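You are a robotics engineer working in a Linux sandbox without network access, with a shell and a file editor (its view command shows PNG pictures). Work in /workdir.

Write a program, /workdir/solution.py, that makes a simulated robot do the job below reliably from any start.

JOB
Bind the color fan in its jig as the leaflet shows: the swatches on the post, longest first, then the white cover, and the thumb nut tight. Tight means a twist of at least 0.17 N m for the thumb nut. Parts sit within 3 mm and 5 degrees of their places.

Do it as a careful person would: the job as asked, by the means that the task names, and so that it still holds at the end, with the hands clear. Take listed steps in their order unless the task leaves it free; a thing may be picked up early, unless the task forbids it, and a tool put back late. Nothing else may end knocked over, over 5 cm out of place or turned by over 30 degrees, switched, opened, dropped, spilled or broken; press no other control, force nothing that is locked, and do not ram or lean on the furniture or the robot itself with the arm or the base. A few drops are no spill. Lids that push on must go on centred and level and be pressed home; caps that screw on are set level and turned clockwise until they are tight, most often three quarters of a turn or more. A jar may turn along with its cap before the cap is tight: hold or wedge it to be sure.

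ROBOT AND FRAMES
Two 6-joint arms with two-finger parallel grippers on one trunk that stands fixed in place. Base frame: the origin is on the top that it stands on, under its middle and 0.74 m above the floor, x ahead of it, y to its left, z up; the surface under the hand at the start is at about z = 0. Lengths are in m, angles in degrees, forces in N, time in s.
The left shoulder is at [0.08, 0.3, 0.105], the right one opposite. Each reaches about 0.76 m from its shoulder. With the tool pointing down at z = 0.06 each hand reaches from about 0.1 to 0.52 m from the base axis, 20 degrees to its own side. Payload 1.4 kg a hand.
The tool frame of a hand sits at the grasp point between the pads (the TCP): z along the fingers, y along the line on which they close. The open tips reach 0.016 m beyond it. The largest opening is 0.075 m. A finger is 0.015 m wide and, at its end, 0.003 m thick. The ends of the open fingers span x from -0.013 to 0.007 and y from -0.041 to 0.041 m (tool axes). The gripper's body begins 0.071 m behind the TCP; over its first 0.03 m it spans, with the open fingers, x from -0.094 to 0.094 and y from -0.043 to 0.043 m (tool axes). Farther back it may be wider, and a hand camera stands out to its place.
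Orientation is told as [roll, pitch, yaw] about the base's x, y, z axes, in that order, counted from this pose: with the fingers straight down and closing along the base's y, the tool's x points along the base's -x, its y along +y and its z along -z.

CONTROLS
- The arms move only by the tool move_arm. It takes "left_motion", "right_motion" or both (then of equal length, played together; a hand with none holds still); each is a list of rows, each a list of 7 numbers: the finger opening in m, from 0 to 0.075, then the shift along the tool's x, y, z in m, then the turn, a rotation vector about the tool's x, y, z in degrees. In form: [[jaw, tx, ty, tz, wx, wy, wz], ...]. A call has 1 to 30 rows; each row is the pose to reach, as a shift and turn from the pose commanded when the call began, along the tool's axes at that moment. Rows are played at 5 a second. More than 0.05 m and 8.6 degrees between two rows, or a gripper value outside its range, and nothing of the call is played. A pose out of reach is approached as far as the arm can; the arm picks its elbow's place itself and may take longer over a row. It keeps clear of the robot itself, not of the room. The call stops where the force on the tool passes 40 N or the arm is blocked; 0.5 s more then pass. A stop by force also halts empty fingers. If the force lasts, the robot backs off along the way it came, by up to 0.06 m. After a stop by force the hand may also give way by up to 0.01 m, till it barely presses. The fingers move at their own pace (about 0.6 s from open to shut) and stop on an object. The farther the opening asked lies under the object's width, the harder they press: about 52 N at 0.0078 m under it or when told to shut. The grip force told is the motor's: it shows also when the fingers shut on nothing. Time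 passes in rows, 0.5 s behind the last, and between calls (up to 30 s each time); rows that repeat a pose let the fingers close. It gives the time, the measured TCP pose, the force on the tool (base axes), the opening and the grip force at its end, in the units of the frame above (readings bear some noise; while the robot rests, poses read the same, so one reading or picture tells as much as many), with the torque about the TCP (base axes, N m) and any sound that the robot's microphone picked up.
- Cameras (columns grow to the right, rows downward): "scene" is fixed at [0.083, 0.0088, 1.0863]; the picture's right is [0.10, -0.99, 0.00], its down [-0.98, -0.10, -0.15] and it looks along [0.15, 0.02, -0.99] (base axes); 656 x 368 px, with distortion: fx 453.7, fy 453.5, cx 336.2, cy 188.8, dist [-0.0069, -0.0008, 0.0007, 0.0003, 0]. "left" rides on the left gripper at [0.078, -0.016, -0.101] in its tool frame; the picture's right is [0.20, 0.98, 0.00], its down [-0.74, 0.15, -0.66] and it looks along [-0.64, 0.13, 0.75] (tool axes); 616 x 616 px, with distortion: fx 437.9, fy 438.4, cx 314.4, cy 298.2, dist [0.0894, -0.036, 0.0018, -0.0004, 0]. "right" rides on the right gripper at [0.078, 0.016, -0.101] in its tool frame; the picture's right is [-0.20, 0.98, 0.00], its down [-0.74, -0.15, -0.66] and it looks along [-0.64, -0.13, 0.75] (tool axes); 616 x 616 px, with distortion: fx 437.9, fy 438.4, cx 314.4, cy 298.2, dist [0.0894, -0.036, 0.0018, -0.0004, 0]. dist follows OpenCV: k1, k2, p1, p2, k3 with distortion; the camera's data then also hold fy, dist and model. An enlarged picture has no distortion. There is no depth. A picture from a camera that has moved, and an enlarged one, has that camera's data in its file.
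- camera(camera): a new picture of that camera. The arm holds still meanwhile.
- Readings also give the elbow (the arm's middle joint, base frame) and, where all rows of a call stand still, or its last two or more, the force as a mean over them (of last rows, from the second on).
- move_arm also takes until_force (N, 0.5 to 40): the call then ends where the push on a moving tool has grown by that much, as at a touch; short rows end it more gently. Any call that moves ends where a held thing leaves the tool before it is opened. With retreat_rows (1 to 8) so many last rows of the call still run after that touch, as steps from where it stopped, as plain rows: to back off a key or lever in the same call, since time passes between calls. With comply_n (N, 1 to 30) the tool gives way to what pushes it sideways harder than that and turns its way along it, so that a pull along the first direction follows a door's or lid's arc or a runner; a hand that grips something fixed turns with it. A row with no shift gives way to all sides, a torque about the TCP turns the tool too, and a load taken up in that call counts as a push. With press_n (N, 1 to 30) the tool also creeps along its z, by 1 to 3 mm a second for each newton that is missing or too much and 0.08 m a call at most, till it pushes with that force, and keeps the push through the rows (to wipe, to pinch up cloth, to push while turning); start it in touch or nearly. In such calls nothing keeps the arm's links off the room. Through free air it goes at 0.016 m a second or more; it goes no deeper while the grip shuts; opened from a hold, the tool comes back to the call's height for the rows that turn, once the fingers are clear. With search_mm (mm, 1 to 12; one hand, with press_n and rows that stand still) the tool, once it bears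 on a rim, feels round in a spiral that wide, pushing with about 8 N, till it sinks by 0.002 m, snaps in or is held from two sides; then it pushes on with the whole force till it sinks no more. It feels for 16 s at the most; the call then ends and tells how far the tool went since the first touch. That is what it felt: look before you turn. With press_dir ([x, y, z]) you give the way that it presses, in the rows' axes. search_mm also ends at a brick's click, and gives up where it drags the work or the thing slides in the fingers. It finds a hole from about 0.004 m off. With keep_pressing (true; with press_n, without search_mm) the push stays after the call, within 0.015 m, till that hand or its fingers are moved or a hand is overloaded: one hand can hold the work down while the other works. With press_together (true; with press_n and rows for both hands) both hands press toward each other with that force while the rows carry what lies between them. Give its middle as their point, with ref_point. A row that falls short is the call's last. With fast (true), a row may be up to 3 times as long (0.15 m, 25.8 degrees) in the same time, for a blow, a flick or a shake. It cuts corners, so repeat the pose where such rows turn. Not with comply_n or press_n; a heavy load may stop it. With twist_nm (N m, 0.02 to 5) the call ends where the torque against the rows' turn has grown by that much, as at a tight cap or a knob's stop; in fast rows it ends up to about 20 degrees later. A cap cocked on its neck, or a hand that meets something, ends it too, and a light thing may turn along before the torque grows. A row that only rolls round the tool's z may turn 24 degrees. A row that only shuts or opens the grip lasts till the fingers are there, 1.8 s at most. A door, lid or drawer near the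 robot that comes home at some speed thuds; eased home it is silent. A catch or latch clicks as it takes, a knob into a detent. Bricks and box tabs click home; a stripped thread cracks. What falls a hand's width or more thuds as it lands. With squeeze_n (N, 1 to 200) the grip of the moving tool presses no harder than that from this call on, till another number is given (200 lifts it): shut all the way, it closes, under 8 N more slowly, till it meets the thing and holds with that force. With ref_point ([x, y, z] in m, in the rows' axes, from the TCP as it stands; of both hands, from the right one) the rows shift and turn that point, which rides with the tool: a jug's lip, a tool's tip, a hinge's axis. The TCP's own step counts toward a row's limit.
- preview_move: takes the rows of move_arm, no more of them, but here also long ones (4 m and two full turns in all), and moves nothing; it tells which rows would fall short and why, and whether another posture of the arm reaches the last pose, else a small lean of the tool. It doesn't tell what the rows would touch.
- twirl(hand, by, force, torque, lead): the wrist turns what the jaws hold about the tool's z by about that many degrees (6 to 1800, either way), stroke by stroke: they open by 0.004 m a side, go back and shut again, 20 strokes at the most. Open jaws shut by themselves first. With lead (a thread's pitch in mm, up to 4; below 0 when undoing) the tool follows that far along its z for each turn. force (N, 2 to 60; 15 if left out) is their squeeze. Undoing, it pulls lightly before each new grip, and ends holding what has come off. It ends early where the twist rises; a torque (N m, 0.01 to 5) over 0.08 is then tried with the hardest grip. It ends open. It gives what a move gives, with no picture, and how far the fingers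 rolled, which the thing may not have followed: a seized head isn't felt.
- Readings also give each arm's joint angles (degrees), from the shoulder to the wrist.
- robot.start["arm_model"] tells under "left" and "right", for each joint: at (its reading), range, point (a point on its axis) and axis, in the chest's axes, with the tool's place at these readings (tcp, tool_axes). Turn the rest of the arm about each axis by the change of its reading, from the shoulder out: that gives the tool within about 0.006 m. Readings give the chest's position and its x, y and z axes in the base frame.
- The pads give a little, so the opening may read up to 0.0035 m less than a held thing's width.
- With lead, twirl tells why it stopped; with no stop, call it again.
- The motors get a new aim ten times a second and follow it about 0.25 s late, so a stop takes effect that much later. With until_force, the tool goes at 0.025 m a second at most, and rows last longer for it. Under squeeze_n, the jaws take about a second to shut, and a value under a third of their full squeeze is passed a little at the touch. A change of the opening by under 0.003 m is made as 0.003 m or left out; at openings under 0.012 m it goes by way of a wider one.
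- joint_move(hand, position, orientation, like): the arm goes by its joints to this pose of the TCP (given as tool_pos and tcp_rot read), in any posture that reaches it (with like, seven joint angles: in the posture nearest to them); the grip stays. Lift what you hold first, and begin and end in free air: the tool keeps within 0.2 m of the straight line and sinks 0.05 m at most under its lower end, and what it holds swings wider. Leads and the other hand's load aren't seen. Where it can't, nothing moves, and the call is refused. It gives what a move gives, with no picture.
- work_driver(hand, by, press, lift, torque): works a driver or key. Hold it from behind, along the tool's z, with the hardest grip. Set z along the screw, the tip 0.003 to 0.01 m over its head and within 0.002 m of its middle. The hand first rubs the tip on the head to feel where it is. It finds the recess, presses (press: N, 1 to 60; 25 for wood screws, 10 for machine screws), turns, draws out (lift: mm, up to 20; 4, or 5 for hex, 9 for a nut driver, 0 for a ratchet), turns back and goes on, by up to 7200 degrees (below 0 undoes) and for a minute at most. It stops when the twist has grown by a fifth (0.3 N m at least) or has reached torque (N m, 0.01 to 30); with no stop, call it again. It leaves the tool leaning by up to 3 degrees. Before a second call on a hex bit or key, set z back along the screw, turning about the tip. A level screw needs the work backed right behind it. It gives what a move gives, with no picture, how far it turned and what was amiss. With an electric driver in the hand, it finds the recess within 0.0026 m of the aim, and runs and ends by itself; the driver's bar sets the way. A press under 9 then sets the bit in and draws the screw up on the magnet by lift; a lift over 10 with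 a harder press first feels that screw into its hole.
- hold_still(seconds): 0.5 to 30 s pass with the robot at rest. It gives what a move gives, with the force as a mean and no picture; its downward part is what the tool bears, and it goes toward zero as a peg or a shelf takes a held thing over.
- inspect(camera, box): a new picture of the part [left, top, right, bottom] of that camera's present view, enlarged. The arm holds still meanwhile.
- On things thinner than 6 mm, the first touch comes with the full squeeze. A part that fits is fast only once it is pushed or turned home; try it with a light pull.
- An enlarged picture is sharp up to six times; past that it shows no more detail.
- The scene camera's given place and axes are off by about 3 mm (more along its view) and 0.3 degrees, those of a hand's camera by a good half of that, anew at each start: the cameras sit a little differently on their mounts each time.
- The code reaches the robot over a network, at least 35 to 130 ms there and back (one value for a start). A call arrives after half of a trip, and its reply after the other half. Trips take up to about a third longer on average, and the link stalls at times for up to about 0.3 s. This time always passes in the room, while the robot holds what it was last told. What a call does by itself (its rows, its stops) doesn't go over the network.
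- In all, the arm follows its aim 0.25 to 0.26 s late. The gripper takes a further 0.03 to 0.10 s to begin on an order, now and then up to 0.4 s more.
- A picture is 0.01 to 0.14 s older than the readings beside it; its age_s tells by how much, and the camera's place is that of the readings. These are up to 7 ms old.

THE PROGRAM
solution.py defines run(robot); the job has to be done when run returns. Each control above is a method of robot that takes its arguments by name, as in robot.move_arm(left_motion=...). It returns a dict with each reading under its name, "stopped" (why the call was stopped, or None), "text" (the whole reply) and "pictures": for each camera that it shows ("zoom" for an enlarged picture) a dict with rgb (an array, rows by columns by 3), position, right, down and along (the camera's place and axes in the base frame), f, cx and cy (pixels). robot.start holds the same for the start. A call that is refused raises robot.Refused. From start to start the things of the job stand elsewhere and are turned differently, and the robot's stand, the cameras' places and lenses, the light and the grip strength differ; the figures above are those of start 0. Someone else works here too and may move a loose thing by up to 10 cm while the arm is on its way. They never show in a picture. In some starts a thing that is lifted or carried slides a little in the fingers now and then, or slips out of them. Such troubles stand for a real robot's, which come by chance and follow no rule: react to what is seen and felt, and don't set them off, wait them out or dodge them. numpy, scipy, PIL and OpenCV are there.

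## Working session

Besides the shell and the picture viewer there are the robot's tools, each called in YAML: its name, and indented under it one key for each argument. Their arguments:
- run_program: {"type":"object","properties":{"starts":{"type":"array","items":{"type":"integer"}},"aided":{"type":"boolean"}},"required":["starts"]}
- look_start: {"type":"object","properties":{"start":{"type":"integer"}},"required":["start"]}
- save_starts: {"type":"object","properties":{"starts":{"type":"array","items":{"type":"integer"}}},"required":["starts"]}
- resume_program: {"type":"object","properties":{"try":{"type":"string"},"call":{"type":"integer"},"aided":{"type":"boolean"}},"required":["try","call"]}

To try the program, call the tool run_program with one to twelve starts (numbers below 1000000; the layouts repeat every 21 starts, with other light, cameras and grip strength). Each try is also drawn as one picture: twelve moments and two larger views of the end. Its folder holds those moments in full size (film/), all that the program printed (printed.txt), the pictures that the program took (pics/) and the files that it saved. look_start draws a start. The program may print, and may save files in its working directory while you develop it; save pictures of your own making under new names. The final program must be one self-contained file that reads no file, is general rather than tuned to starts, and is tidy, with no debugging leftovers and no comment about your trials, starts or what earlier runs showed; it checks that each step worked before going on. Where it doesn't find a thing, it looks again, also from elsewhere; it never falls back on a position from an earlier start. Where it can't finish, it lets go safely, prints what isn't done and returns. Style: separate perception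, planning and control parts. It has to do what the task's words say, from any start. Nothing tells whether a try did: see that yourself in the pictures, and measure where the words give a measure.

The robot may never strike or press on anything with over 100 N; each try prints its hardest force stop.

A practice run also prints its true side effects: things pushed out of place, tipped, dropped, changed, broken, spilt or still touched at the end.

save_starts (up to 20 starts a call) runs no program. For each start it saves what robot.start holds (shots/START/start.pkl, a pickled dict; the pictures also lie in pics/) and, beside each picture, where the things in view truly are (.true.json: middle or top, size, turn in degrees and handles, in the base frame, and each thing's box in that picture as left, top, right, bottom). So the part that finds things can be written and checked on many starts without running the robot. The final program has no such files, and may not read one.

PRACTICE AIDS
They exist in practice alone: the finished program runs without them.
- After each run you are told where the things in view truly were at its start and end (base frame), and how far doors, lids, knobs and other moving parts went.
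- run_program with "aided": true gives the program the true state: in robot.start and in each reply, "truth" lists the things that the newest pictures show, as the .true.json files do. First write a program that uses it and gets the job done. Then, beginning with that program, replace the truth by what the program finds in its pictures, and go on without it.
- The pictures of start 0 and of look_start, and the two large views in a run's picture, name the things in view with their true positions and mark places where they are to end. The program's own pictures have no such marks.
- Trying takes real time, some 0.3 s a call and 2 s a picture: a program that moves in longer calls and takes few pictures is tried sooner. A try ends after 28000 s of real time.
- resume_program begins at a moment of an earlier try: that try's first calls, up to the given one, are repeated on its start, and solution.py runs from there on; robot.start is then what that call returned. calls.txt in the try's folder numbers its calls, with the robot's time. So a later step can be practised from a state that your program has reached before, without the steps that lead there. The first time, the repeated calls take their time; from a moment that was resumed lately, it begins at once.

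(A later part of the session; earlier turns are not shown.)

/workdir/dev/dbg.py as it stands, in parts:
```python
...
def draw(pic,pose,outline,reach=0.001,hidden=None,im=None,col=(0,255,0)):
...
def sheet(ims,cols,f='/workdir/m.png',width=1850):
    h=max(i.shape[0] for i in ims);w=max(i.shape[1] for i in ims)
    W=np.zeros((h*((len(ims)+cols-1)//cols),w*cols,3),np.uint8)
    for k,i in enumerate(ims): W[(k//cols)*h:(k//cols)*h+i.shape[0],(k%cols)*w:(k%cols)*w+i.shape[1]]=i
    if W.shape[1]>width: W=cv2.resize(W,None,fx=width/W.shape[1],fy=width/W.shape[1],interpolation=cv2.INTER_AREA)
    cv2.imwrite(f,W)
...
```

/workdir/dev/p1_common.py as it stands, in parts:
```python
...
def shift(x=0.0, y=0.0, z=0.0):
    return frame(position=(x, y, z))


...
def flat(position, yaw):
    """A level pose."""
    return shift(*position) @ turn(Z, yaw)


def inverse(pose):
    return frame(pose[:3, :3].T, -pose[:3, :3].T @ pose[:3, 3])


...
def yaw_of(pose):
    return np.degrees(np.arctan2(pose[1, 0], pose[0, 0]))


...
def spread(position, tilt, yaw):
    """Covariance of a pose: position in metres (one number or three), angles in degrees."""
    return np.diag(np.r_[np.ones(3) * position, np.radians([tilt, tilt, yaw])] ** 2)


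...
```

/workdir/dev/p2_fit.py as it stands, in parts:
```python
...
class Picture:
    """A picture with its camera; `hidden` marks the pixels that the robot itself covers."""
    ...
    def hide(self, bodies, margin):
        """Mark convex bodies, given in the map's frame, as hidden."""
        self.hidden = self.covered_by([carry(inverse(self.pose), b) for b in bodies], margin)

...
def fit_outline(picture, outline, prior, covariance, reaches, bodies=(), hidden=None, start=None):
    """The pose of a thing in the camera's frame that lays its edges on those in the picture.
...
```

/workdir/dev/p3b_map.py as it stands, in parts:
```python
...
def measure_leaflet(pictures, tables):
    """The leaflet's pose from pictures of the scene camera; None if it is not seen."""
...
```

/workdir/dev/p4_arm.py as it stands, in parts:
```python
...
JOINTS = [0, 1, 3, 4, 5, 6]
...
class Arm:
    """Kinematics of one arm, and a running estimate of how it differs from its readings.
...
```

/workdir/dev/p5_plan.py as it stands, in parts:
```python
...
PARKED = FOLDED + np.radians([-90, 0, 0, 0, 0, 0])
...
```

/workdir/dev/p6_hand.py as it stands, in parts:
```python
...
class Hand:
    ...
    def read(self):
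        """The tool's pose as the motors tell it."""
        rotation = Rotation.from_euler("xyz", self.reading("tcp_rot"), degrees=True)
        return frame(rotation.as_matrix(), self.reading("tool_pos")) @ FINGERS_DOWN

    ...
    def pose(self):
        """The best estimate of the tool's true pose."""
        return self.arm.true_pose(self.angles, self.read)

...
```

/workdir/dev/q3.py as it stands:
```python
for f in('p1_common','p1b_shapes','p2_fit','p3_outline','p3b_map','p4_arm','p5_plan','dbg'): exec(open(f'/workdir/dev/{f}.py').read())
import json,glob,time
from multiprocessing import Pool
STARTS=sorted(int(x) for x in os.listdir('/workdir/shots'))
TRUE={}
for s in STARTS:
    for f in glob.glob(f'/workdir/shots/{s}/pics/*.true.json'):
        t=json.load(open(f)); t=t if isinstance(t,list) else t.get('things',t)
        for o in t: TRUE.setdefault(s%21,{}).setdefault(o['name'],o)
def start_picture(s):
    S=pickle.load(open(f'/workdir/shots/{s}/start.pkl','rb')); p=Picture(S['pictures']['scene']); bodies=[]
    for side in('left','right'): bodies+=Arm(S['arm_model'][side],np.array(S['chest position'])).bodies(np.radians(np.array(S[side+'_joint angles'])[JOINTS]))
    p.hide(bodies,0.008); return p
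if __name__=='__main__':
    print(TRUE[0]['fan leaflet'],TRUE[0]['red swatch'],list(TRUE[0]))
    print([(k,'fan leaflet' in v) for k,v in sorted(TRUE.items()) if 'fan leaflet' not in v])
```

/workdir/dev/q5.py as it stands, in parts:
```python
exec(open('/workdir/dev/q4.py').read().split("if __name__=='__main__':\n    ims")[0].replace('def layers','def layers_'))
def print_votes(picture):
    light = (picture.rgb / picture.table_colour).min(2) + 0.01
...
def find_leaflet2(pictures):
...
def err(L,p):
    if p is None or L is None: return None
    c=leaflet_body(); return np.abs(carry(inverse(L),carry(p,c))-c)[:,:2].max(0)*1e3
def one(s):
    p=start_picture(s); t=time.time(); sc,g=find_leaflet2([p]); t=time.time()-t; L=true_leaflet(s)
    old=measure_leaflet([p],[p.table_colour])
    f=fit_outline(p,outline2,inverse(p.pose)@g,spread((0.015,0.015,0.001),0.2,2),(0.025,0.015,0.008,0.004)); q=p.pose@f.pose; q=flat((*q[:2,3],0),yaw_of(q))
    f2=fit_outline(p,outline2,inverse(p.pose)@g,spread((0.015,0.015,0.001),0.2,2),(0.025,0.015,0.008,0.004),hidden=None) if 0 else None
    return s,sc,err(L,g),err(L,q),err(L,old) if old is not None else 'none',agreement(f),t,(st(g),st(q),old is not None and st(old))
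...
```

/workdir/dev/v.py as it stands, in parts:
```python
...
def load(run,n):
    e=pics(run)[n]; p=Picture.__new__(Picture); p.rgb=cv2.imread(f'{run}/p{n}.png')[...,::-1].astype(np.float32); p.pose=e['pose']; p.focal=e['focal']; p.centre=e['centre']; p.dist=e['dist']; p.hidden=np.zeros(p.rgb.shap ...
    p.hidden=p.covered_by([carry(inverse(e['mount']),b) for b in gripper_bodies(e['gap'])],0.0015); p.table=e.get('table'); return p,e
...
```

run_program:
  starts: [140,52,72,108,95,79,101,93,129,139,122,84]
  aided: true

```text
start 140: the program ran to its end; ended at 94 s after 51 calls; force stops 0; side effects: none; picture: runs/036_start140/film.png
truly, at the start (base frame, m): red swatch middle [0.349, -0.381, 0.014], turned -108.0 degrees; orange swatch middle [0.414, 0.091, 0.014], turned -120.0 degrees; yellow swatch middle [0.297, 0.159, 0.014], turned -120.0 degrees; green swatch middle [0.413, -0.402, 0.014], turned -108.0 degrees; blue swatch middle [0.355, 0.125, 0.014], turned -120.0 degrees; fan front cover middle [0.284, -0.36, 0.014], turned -108.0 degrees; thumb nut middle [0.165, -0.204, 0.008], turned -27.0 degrees; drying rest middle [0.349, -0.381, 0.006], turned -108.0 degrees; drying rest middle [0.355, 0.125, 0.006], turned -120.0 degrees; fan back cover middle [0.318, -0.1, 0.028], turned -90.0 degrees; fan leaflet middle [0.608, -0.126, 0.133], turned -93.0 degrees
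truly, at the end (base frame, m): red swatch middle [0.349, -0.381, 0.014], turned -108.0 degrees; orange swatch middle [0.414, 0.091, 0.014], turned -120.0 degrees; yellow swatch middle [0.297, 0.159, 0.014], turned -120.0 degrees; green swatch middle [0.413, -0.402, 0.014], turned -108.0 degrees; blue swatch middle [0.355, 0.125, 0.014], turned -120.0 degrees; fan front cover middle [0.284, -0.36, 0.014], turned -108.0 degrees; thumb nut middle [0.165, -0.204, 0.008], turned -27.0 degrees; drying rest middle [0.349, -0.381, 0.006], turned -108.0 degrees; fan back cover middle [0.318, -0.1, 0.028], turned -90.0 degrees
real time 291

start 52: the program ran to its end; ended at 96 s after 51 calls; force stops 0; side effects: none; picture: runs/036_start52/film.png
truly, at the start (base frame, m): red swatch middle [0.395, -0.403, 0.014], turned -116.0 degrees; orange swatch middle [0.407, 0.09, 0.014], turned -115.0 degrees; yellow swatch middle [0.284, 0.149, 0.014], turned -115.0 degrees; green swatch middle [0.457, -0.433, 0.014], turned -116.0 degrees; blue swatch middle [0.345, 0.12, 0.014], turned -115.0 degrees; fan front cover middle [0.334, -0.374, 0.014], turned -116.0 degrees; thumb nut middle [0.157, 0.034, 0.008], turned 174.0 degrees; drying rest middle [0.395, -0.403, 0.006], turned -116.0 degrees; fan back cover middle [0.318, -0.15, 0.028], turned -90.0 degrees; drying rest middle [0.345, 0.12, 0.006], turned -115.0 degrees; fan leaflet middle [0.604, -0.069, 0.133], turned -83.0 degrees
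truly, at the end (base frame, m): red swatch middle [0.395, -0.403, 0.014], turned -116.0 degrees; orange swatch middle [0.407, 0.09, 0.014], turned -115.0 degrees; yellow swatch middle [0.284, 0.149, 0.014], turned -115.0 degrees; green swatch middle [0.457, -0.433, 0.014], turned -116.0 degrees; blue swatch middle [0.345, 0.12, 0.014], turned -115.0 degrees; fan front cover middle [0.334, -0.374, 0.014], turned -116.0 degrees; thumb nut middle [0.157, 0.034, 0.008], turned 174.0 degrees; drying rest middle [0.395, -0.403, 0.006], turned -116.0 degrees; fan back cover middle [0.318, -0.15, 0.028], turned -90.0 degrees
real time 305

start 72: the program ran to its end; ended at 10 s after 8 calls; force stops 0; side effects: none; picture: runs/036_start72/film.png
truly, at the start (base frame, m): red swatch middle [0.521, -0.362, 0.014], turned -60.0 degrees; orange swatch middle [0.236, 0.081, 0.014], turned -50.0 degrees; yellow swatch middle [0.131, -0.005, 0.014], turned -50.0 degrees; green swatch middle [0.58, -0.328, 0.014], turned -60.0 degrees; blue swatch middle [0.184, 0.038, 0.014], turned -50.0 degrees; fan front cover middle [0.462, -0.396, 0.014], turned -60.0 degrees; thumb nut middle [0.333, -0.008, 0.008], turned 31.0 degrees; fan back cover middle [0.402, -0.164, 0.028], turned -45.0 degrees; drying rest middle [0.521, -0.362, 0.006], turned -60.0 degrees; fan leaflet middle [0.587, 0.049, 0.133], turned -39.0 degrees; drying rest middle [0.184, 0.038, 0.006], turned -50.0 degrees
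truly, at the end (base frame, m): red swatch middle [0.521, -0.362, 0.014], turned -60.0 degrees; orange swatch middle [0.236, 0.081, 0.014], turned -50.0 degrees; yellow swatch middle [0.131, -0.005, 0.014], turned -50.0 degrees; green swatch middle [0.58, -0.328, 0.014], turned -60.0 degrees; blue swatch middle [0.184, 0.038, 0.014], turned -50.0 degrees; fan front cover middle [0.462, -0.396, 0.014], turned -60.0 degrees; thumb nut middle [0.333, -0.008, 0.008], turned 31.0 degrees
real time 41

start 108: the program ran to its end; ended at 11 s after 12 calls; force stops 0; side effects: none; picture: runs/036_start108/film.png
truly, at the start (base frame, m): red swatch middle [0.368, -0.379, 0.014], turned -115.0 degrees; orange swatch middle [0.288, 0.171, 0.014], turned -82.0 degrees; yellow swatch middle [0.153, 0.152, 0.014], turned -82.0 degrees; green swatch middle [0.43, -0.408, 0.014], turned -115.0 degrees; blue swatch middle [0.221, 0.162, 0.014], turned -82.0 degrees; fan front cover middle [0.307, -0.35, 0.014], turned -115.0 degrees; thumb nut middle [0.117, -0.472, 0.008], turned -3.0 degrees; drying rest middle [0.368, -0.379, 0.006], turned -115.0 degrees; drying rest middle [0.221, 0.162, 0.006], turned -82.0 degrees; fan back cover middle [0.268, -0.1, 0.028], turned -90.0 degrees; fan leaflet middle [0.548, 0.012, 0.133], turned -77.0 degrees
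truly, at the end (base frame, m): red swatch middle [0.368, -0.379, 0.014], turned -115.0 degrees; orange swatch middle [0.288, 0.171, 0.014], turned -82.0 degrees; yellow swatch middle [0.153, 0.152, 0.014], turned -82.0 degrees; green swatch middle [0.43, -0.408, 0.014], turned -115.0 degrees; blue swatch middle [0.221, 0.162, 0.014], turned -82.0 degrees; fan front cover middle [0.307, -0.35, 0.014], turned -115.0 degrees; thumb nut middle [0.117, -0.472, 0.008], turned -3.0 degrees; drying rest middle [0.368, -0.379, 0.006], turned -115.0 degrees; drying rest middle [0.221, 0.162, 0.006], turned -82.0 degrees
real time 43

start 95: the program ran to its end; ended at 9 s after 12 calls; force stops 0; side effects: none; picture: runs/036_start95/film.png
truly, at the start (base frame, m): red swatch middle [0.578, -0.51, 0.014], turned -77.0 degrees; orange swatch middle [0.299, -0.032, 0.014], turned -69.0 degrees; yellow swatch middle [0.172, -0.081, 0.014], turned -69.0 degrees; green swatch middle [0.644, -0.495, 0.014], turned -77.0 degrees; blue swatch middle [0.236, -0.057, 0.014], turned -69.0 degrees; fan front cover middle [0.511, -0.525, 0.014], turned -77.0 degrees; thumb nut middle [0.429, -0.07, 0.008], turned -70.0 degrees; drying rest middle [0.236, -0.057, 0.006], turned -69.0 degrees; drying rest middle [0.578, -0.51, 0.006], turned -77.0 degrees; fan leaflet middle [0.665, -0.05, 0.133], turned -34.0 degrees
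truly, at the end (base frame, m): red swatch middle [0.578, -0.51, 0.014], turned -77.0 degrees; orange swatch middle [0.299, -0.032, 0.014], turned -69.0 degrees; yellow swatch middle [0.172, -0.081, 0.014], turned -69.0 degrees; green swatch middle [0.644, -0.495, 0.014], turned -77.0 degrees; blue swatch middle [0.236, -0.057, 0.014], turned -69.0 degrees; fan front cover middle [0.511, -0.525, 0.014], turned -77.0 degrees; thumb nut middle [0.429, -0.07, 0.008], turned -70.0 degrees
real time 42

start 79: the program ran to its end; ended at 11 s after 12 calls; force stops 0; side effects: none; picture: runs/036_start79/film.png
truly, at the start (base frame, m): red swatch middle [0.251, -0.411, 0.014], turned -102.0 degrees; orange swatch middle [0.452, 0.134, 0.014], turned -85.0 degrees; yellow swatch middle [0.317, 0.121, 0.014], turned -85.0 degrees; green swatch middle [0.317, -0.425, 0.014], turned -102.0 degrees; blue swatch middle [0.385, 0.128, 0.014], turned -85.0 degrees; fan front cover middle [0.184, -0.396, 0.014], turned -102.0 degrees; thumb nut middle [0.175, -0.147, 0.008], turned -32.0 degrees; drying rest middle [0.251, -0.411, 0.006], turned -102.0 degrees; drying rest middle [0.385, 0.128, 0.006], turned -85.0 degrees; fan back cover middle [0.268, -0.15, 0.028], turned -90.0 degrees; fan leaflet middle [0.496, -0.189, 0.133], turned -94.0 degrees
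truly, at the end (base frame, m): red swatch middle [0.251, -0.411, 0.014], turned -102.0 degrees; orange swatch middle [0.452, 0.134, 0.014], turned -85.0 degrees; yellow swatch middle [0.317, 0.121, 0.014], turned -85.0 degrees; green swatch middle [0.317, -0.425, 0.014], turned -102.0 degrees; blue swatch middle [0.385, 0.128, 0.014], turned -85.0 degrees; fan front cover middle [0.184, -0.396, 0.014], turned -102.0 degrees; thumb nut middle [0.175, -0.147, 0.008], turned -32.0 degrees; drying rest middle [0.251, -0.411, 0.006], turned -102.0 degrees; fan back cover middle [0.268, -0.15, 0.028], turned -90.0 degrees
real time 50

start 101: the program ran to its end; ended at 10 s after 12 calls; force stops 0; side effects: none; picture: runs/036_start101/film.png
truly, at the start (base frame, m): red swatch middle [0.323, -0.363, 0.014], turned -84.0 degrees; orange swatch middle [0.465, 0.118, 0.014], turned -123.0 degrees; yellow swatch middle [0.35, 0.191, 0.014], turned -123.0 degrees; green swatch middle [0.39, -0.355, 0.014], turned -84.0 degrees; blue swatch middle [0.407, 0.154, 0.014], turned -123.0 degrees; fan front cover middle [0.255, -0.37, 0.014], turned -84.0 degrees; thumb nut middle [0.393, -0.246, 0.008], turned -73.0 degrees; drying rest middle [0.323, -0.363, 0.006], turned -84.0 degrees; drying rest middle [0.407, 0.154, 0.006], turned -123.0 degrees; fan leaflet middle [0.571, -0.214, 0.133], turned -82.0 degrees; fan back cover middle [0.318, -0.1, 0.028], turned -90.0 degrees
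truly, at the end (base frame, m): red swatch middle [0.323, -0.363, 0.014], turned -84.0 degrees; orange swatch middle [0.465, 0.118, 0.014], turned -123.0 degrees; yellow swatch middle [0.35, 0.191, 0.014], turned -123.0 degrees; green swatch middle [0.39, -0.355, 0.014], turned -84.0 degrees; blue swatch middle [0.407, 0.154, 0.014], turned -123.0 degrees; fan front cover middle [0.255, -0.37, 0.014], turned -84.0 degrees; thumb nut middle [0.393, -0.246, 0.008], turned -73.0 degrees; drying rest middle [0.323, -0.363, 0.006], turned -84.0 degrees
real time 43

start 93: the program ran to its end; ended at 10 s after 8 calls; force stops 0; side effects: none; picture: runs/036_start93/film.png
truly, at the start (base frame, m): red swatch middle [0.521, -0.362, 0.014], turned -60.0 degrees; orange swatch middle [0.236, 0.081, 0.014], turned -50.0 degrees; yellow swatch middle [0.131, -0.005, 0.014], turned -50.0 degrees; green swatch middle [0.58, -0.328, 0.014], turned -60.0 degrees; blue swatch middle [0.184, 0.038, 0.014], turned -50.0 degrees; fan front cover middle [0.462, -0.396, 0.014], turned -60.0 degrees; thumb nut middle [0.333, -0.008, 0.008], turned 31.0 degrees; fan back cover middle [0.402, -0.164, 0.028], turned -45.0 degrees; drying rest middle [0.521, -0.362, 0.006], turned -60.0 degrees; fan leaflet middle [0.587, 0.049, 0.133], turned -39.0 degrees; drying rest middle [0.184, 0.038, 0.006], turned -50.0 degrees
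truly, at the end (base frame, m): red swatch middle [0.521, -0.362, 0.014], turned -60.0 degrees; orange swatch middle [0.236, 0.081, 0.014], turned -50.0 degrees; yellow swatch middle [0.131, -0.005, 0.014], turned -50.0 degrees; green swatch middle [0.58, -0.328, 0.014], turned -60.0 degrees; blue swatch middle [0.184, 0.038, 0.014], turned -50.0 degrees; fan front cover middle [0.462, -0.396, 0.014], turned -60.0 degrees; thumb nut middle [0.333, -0.008, 0.008], turned 31.0 degrees
real time 38

start 129: the program ran to its end; ended at 10 s after 12 calls; force stops 0; side effects: none; picture: runs/036_start129/film.png
truly, at the start (base frame, m): red swatch middle [0.368, -0.379, 0.014], turned -115.0 degrees; orange swatch middle [0.288, 0.171, 0.014], turned -82.0 degrees; yellow swatch middle [0.153, 0.152, 0.014], turned -82.0 degrees; green swatch middle [0.43, -0.408, 0.014], turned -115.0 degrees; blue swatch middle [0.221, 0.162, 0.014], turned -82.0 degrees; fan front cover middle [0.307, -0.35, 0.014], turned -115.0 degrees; thumb nut middle [0.117, -0.472, 0.008], turned -3.0 degrees; drying rest middle [0.368, -0.379, 0.006], turned -115.0 degrees; drying rest middle [0.221, 0.162, 0.006], turned -82.0 degrees; fan back cover middle [0.268, -0.1, 0.028], turned -90.0 degrees; fan leaflet middle [0.548, 0.012, 0.133], turned -77.0 degrees
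truly, at the end (base frame, m): red swatch middle [0.368, -0.379, 0.014], turned -115.0 degrees; orange swatch middle [0.288, 0.171, 0.014], turned -82.0 degrees; yellow swatch middle [0.153, 0.152, 0.014], turned -82.0 degrees; green swatch middle [0.43, -0.408, 0.014], turned -115.0 degrees; blue swatch middle [0.221, 0.162, 0.014], turned -82.0 degrees; fan front cover middle [0.307, -0.35, 0.014], turned -115.0 degrees; thumb nut middle [0.117, -0.472, 0.008], turned -3.0 degrees; drying rest middle [0.368, -0.379, 0.006], turned -115.0 degrees; drying rest middle [0.221, 0.162, 0.006], turned -82.0 degrees
real time 47

start 139: the program ran to its end; ended at 11 s after 12 calls; force stops 0; side effects: none; picture: runs/036_start139/film.png
truly, at the start (base frame, m): red swatch middle [0.337, -0.355, 0.014], turned -103.0 degrees; orange swatch middle [0.344, 0.159, 0.014], turned -99.0 degrees; yellow swatch middle [0.209, 0.179, 0.014], turned -99.0 degrees; green swatch middle [0.404, -0.37, 0.014], turned -103.0 degrees; blue swatch middle [0.277, 0.169, 0.014], turned -99.0 degrees; fan front cover middle [0.271, -0.34, 0.014], turned -103.0 degrees; thumb nut middle [0.423, -0.241, 0.008], turned -114.0 degrees; drying rest middle [0.337, -0.355, 0.006], turned -103.0 degrees; drying rest middle [0.277, 0.169, 0.006], turned -99.0 degrees; fan back cover middle [0.318, -0.1, 0.028], turned -90.0 degrees; fan leaflet middle [0.602, -0.148, 0.133], turned -77.0 degrees
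truly, at the end (base frame, m): red swatch middle [0.337, -0.355, 0.014], turned -103.0 degrees; orange swatch middle [0.344, 0.159, 0.014], turned -99.0 degrees; yellow swatch middle [0.209, 0.179, 0.014], turned -99.0 degrees; green swatch middle [0.404, -0.37, 0.014], turned -103.0 degrees; blue swatch middle [0.277, 0.169, 0.014], turned -99.0 degrees; fan front cover middle [0.271, -0.34, 0.014], turned -103.0 degrees; thumb nut middle [0.423, -0.241, 0.008], turned -114.0 degrees; drying rest middle [0.337, -0.355, 0.006], turned -103.0 degrees; drying rest middle [0.277, 0.169, 0.006], turned -99.0 degrees
real time 49

start 122: the program ran to its end; ended at 10 s after 16 calls; force stops 0; side effects: none; picture: runs/036_start122/film.png
truly, at the start (base frame, m): red swatch middle [0.323, -0.363, 0.014], turned -84.0 degrees; orange swatch middle [0.465, 0.118, 0.014], turned -123.0 degrees; yellow swatch middle [0.35, 0.191, 0.014], turned -123.0 degrees; green swatch middle [0.39, -0.355, 0.014], turned -84.0 degrees; blue swatch middle [0.407, 0.154, 0.014], turned -123.0 degrees; fan front cover middle [0.255, -0.37, 0.014], turned -84.0 degrees; thumb nut middle [0.393, -0.246, 0.008], turned -73.0 degrees; drying rest middle [0.323, -0.363, 0.006], turned -84.0 degrees; drying rest middle [0.407, 0.154, 0.006], turned -123.0 degrees; fan leaflet middle [0.571, -0.214, 0.133], turned -82.0 degrees; fan back cover middle [0.318, -0.1, 0.028], turned -90.0 degrees
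truly, at the end (base frame, m): red swatch middle [0.323, -0.363, 0.014], turned -84.0 degrees; orange swatch middle [0.465, 0.118, 0.014], turned -123.0 degrees; yellow swatch middle [0.35, 0.191, 0.014], turned -123.0 degrees; green swatch middle [0.39, -0.355, 0.014], turned -84.0 degrees; blue swatch middle [0.407, 0.154, 0.014], turned -123.0 degrees; fan front cover middle [0.255, -0.37, 0.014], turned -84.0 degrees; thumb nut middle [0.393, -0.246, 0.008], turned -73.0 degrees; drying rest middle [0.323, -0.363, 0.006], turned -84.0 degrees
real time 54

start 84: the program ran to its end; ended at 11 s after 12 calls; force stops 0; side effects: none; picture: runs/036_start84/film.png
truly, at the start (base frame, m): red swatch middle [0.441, -0.379, 0.014], turned -95.0 degrees; orange swatch middle [0.342, 0.127, 0.014], turned -81.0 degrees; yellow swatch middle [0.207, 0.106, 0.014], turned -81.0 degrees; green swatch middle [0.509, -0.385, 0.014], turned -95.0 degrees; blue swatch middle [0.274, 0.116, 0.014], turned -81.0 degrees; fan front cover middle [0.374, -0.373, 0.014], turned -95.0 degrees; thumb nut middle [0.456, -0.057, 0.008], turned 171.0 degrees; drying rest middle [0.441, -0.379, 0.006], turned -95.0 degrees; fan back cover middle [0.318, -0.1, 0.028], turned -90.0 degrees; drying rest middle [0.274, 0.116, 0.006], turned -81.0 degrees; fan leaflet middle [0.602, -0.032, 0.133], turned -93.0 degrees
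truly, at the end (base frame, m): red swatch middle [0.441, -0.379, 0.014], turned -95.0 degrees; orange swatch middle [0.342, 0.127, 0.014], turned -81.0 degrees; yellow swatch middle [0.207, 0.106, 0.014], turned -81.0 degrees; green swatch middle [0.509, -0.385, 0.014], turned -95.0 degrees; blue swatch middle [0.274, 0.116, 0.014], turned -81.0 degrees; fan front cover middle [0.374, -0.373, 0.014], turned -95.0 degrees; thumb nut middle [0.456, -0.057, 0.008], turned 171.0 degrees; drying rest middle [0.441, -0.379, 0.006], turned -95.0 degrees; drying rest middle [0.274, 0.116, 0.006], turned -81.0 degrees
real time 43
```

```bash
cd /workdir
cat > dev/q6.py <<'E'
exec(open('/workdir/dev/q3.py').read().split("if __name__=='__main__':")[0])
def true_leaflet(s):
    o=TRUE[s%21].get('fan leaflet')
    return {6:flat((0.495,-0.126,0),8),8:flat((0.514,-0.225,0),-8),15:flat((0.476,-0.267,0),2)}[s%21] if o is None else flat((*o['centre'][:2],0),o['yaw']+90)@shift(-0.0965)
RUNS={}
for d in sorted(glob.glob('/workdir/runs/0*_start*')):
    k=int(os.path.basename(d)[:3])
    if k in(22,23,26,28,29,30,31) or k>=36:
        if os.path.exists(d+'/pics/001_scene.png'): RUNS[int(d.split('start')[1])]=d
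def overview(s):
    S=pickle.load(open(f'/workdir/shots/{s if s in STARTS else s%21}/start.pkl','rb')); arms={side:Arm(S['arm_model'][side],np.array(S['chest position'])) for side in('left','right')}
    sets=[]
    for f in sorted(glob.glob(RUNS[s]+'/pics/*.png'))[3:]:
        kind=f.split('_')[-1][:-4]
        if kind=='scene':
            if len(sets)==2: break
            sets.append([])
        elif kind!='zoom': break
        d=json.load(open(f[:-4]+'.json'))
        if sets[-1] and np.linalg.norm(np.array(d['position'])-sets[-1][-1].pose[:3,3])>0.01: break
        d['rgb']=cv2.imread(f)[...,::-1]; sets[-1].insert(max(0,len(sets[-1])-1),Picture(d))
    for k,ps in enumerate(sets):
        bodies=[b for side,a in arms.items() for b in a.bodies(PARKED if k else np.radians(np.array(S[side+'_joint angles'])[JOINTS]))]
        for p in ps: p.hide(bodies,0.008)
    return sets
def unpack(e):
    p=Picture.__new__(Picture); p.__dict__.update(e); p.rgb=e['rgb'].astype(np.float32); return p
if __name__=='__main__':
    print(len(RUNS),sorted(RUNS)); print([(s,[len(x) for x in overview(s)]) for s in (0,16,52,72,122)])
E
python dev/q6.py
cat > dev/q7.py <<'E'
exec(open('/workdir/dev/q5.py').read().split("def one(s)")[0]); exec(open('/workdir/dev/q6.py').read().split("if __name__=='__main__':\n    print(len")[0].split('\n',1)[1])
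def one(s):
    a,b=overview(s); ps=[b[-1],a[-1]]; sc,g=find_leaflet2(ps); L=true_leaflet(s)
    allp=b+a; old=measure_leaflet(allp,[np.median([p.table_colour for p in allp],0)]*len(allp))
    fits=[(fit_outline(p,outline2,inverse(p.pose)@g,spread((0.015,0.015,0.001),0.2,2),(0.025,0.015,0.008,0.004)),p) for p in ps]
    f,p=max(fits,key=lambda x:sum(x[0].found.values())); q=p.pose@f.pose; q=flat((*q[:2,3],0),yaw_of(q))
    im=draw(p,f.pose,outline2,0.004); cv2.putText(im,str(s),(5,30),0,1,(0,255,255),2)
    return s,sc,err(L,g),err(L,q),err(L,old) if old is not None else 'none',f,im
if __name__=='__main__':
    with Pool(2) as P: K=P.map(one,sorted(RUNS))
    for k,lab in((2,'region'),(3,'outline'),(4,'old')):
        a=np.array([r[k] for r in K if not isinstance(r[k],str)]); print(lab,len(a),np.percentile(a,[50,90,97,100],axis=0).T.round(0).tolist())
    print('score',np.percentile([r[1] for r in K],[0,2,5,25,50]))
    for r in K:
        if max(r[3])>18 or r[1]<0.35 or isinstance(r[4],str) or max(r[4])>18: print(r[0],'%.2f'%r[1],r[2].round(),r[3].round(),r[4] if isinstance(r[4],str) else r[4].round(),r[5].found,r[5].expected)
    sheet([r[6] for r in sorted(K,key=lambda r:-max(r[3]))[:9]],3)
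E
time python dev/q7.py
```

```text
48 [0, 1, 2, 3, 4, 5, 6, 7, 8, 9, 10, 11, 12, 13, 14, 15, 16, 17, 18, 21, 22, 23, 24, 25, 40, 42, 43, 44, 45, 47, 48, 50, 52, 54, 56, 59, 61, 72, 79, 84, 93, 95, 101, 108, 122, 129, 139, 140]
[(0, [5, 5]), (16, [7, 7]), (52, [5, 5]), (72, [3, 3]), (122, [7, 7])]
region 48 [[17.0, 30.0, 65.0, 346.0], [8.0, 21.0, 77.0, 315.0]]
outline 48 [[6.0, 17.0, 52.0, 352.0], [4.0, 11.0, 54.0, 350.0]]
old 47 [[6.0, 14.0, 136.0, 333.0], [5.0, 11.0, 277.0, 456.0]]
score [0.2426 0.4332 0.4737 0.6086 0.6967]
52 0.24 [346. 315.] [352. 350.] none {np.str_('foot'): 5, np.str_('top'): 0} {np.str_('foot'): 15, np.str_('top'): 1}
72 0.59 [51. 68.] [38. 40.] [10. 67.] {np.str_('foot'): 15, np.str_('side'): 35, np.str_('top'): 15} {np.str_('foot'): 52, np.str_('side'): 74, np.str_('top'): 52}
93 0.56 [75. 84.] [62. 63.] [17. 78.] {np.str_('foot'): 9, np.str_('side'): 26, np.str_('top'): 11} {np.str_('foot'): 52, np.str_('side'): 74, np.str_('top'): 52}
108 0.51 [19.  7.] [22.  7.] [27.  8.] {np.str_('foot'): 0, np.str_('side'): 36, np.str_('top'): 52} {np.str_('foot'): 17, np.str_('side'): 51, np.str_('top'): 52}
122 0.53 [ 7. 13.] [11.  2.] [333. 399.] {np.str_('foot'): 52, np.str_('side'): 71, np.str_('top'): 0} {np.str_('foot'): 52, np.str_('side'): 74, np.str_('top'): 52}
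129 0.56 [17. 10.] [26.  1.] [16.  3.] {np.str_('foot'): 0, np.str_('side'): 34, np.str_('top'): 52} {np.str_('foot'): 20, np.str_('side'): 55, np.str_('top'): 52}
140 0.56 [17. 48.] [15. 38.] [202. 456.] {np.str_('foot'): 51, np.str_('side'): 32, np.str_('top'): 2} {np.str_('foot'): 52, np.str_('side'): 74, np.str_('top'): 52}
real	0m32.124s
user	0m55.402s
sys	0m6.726s
```

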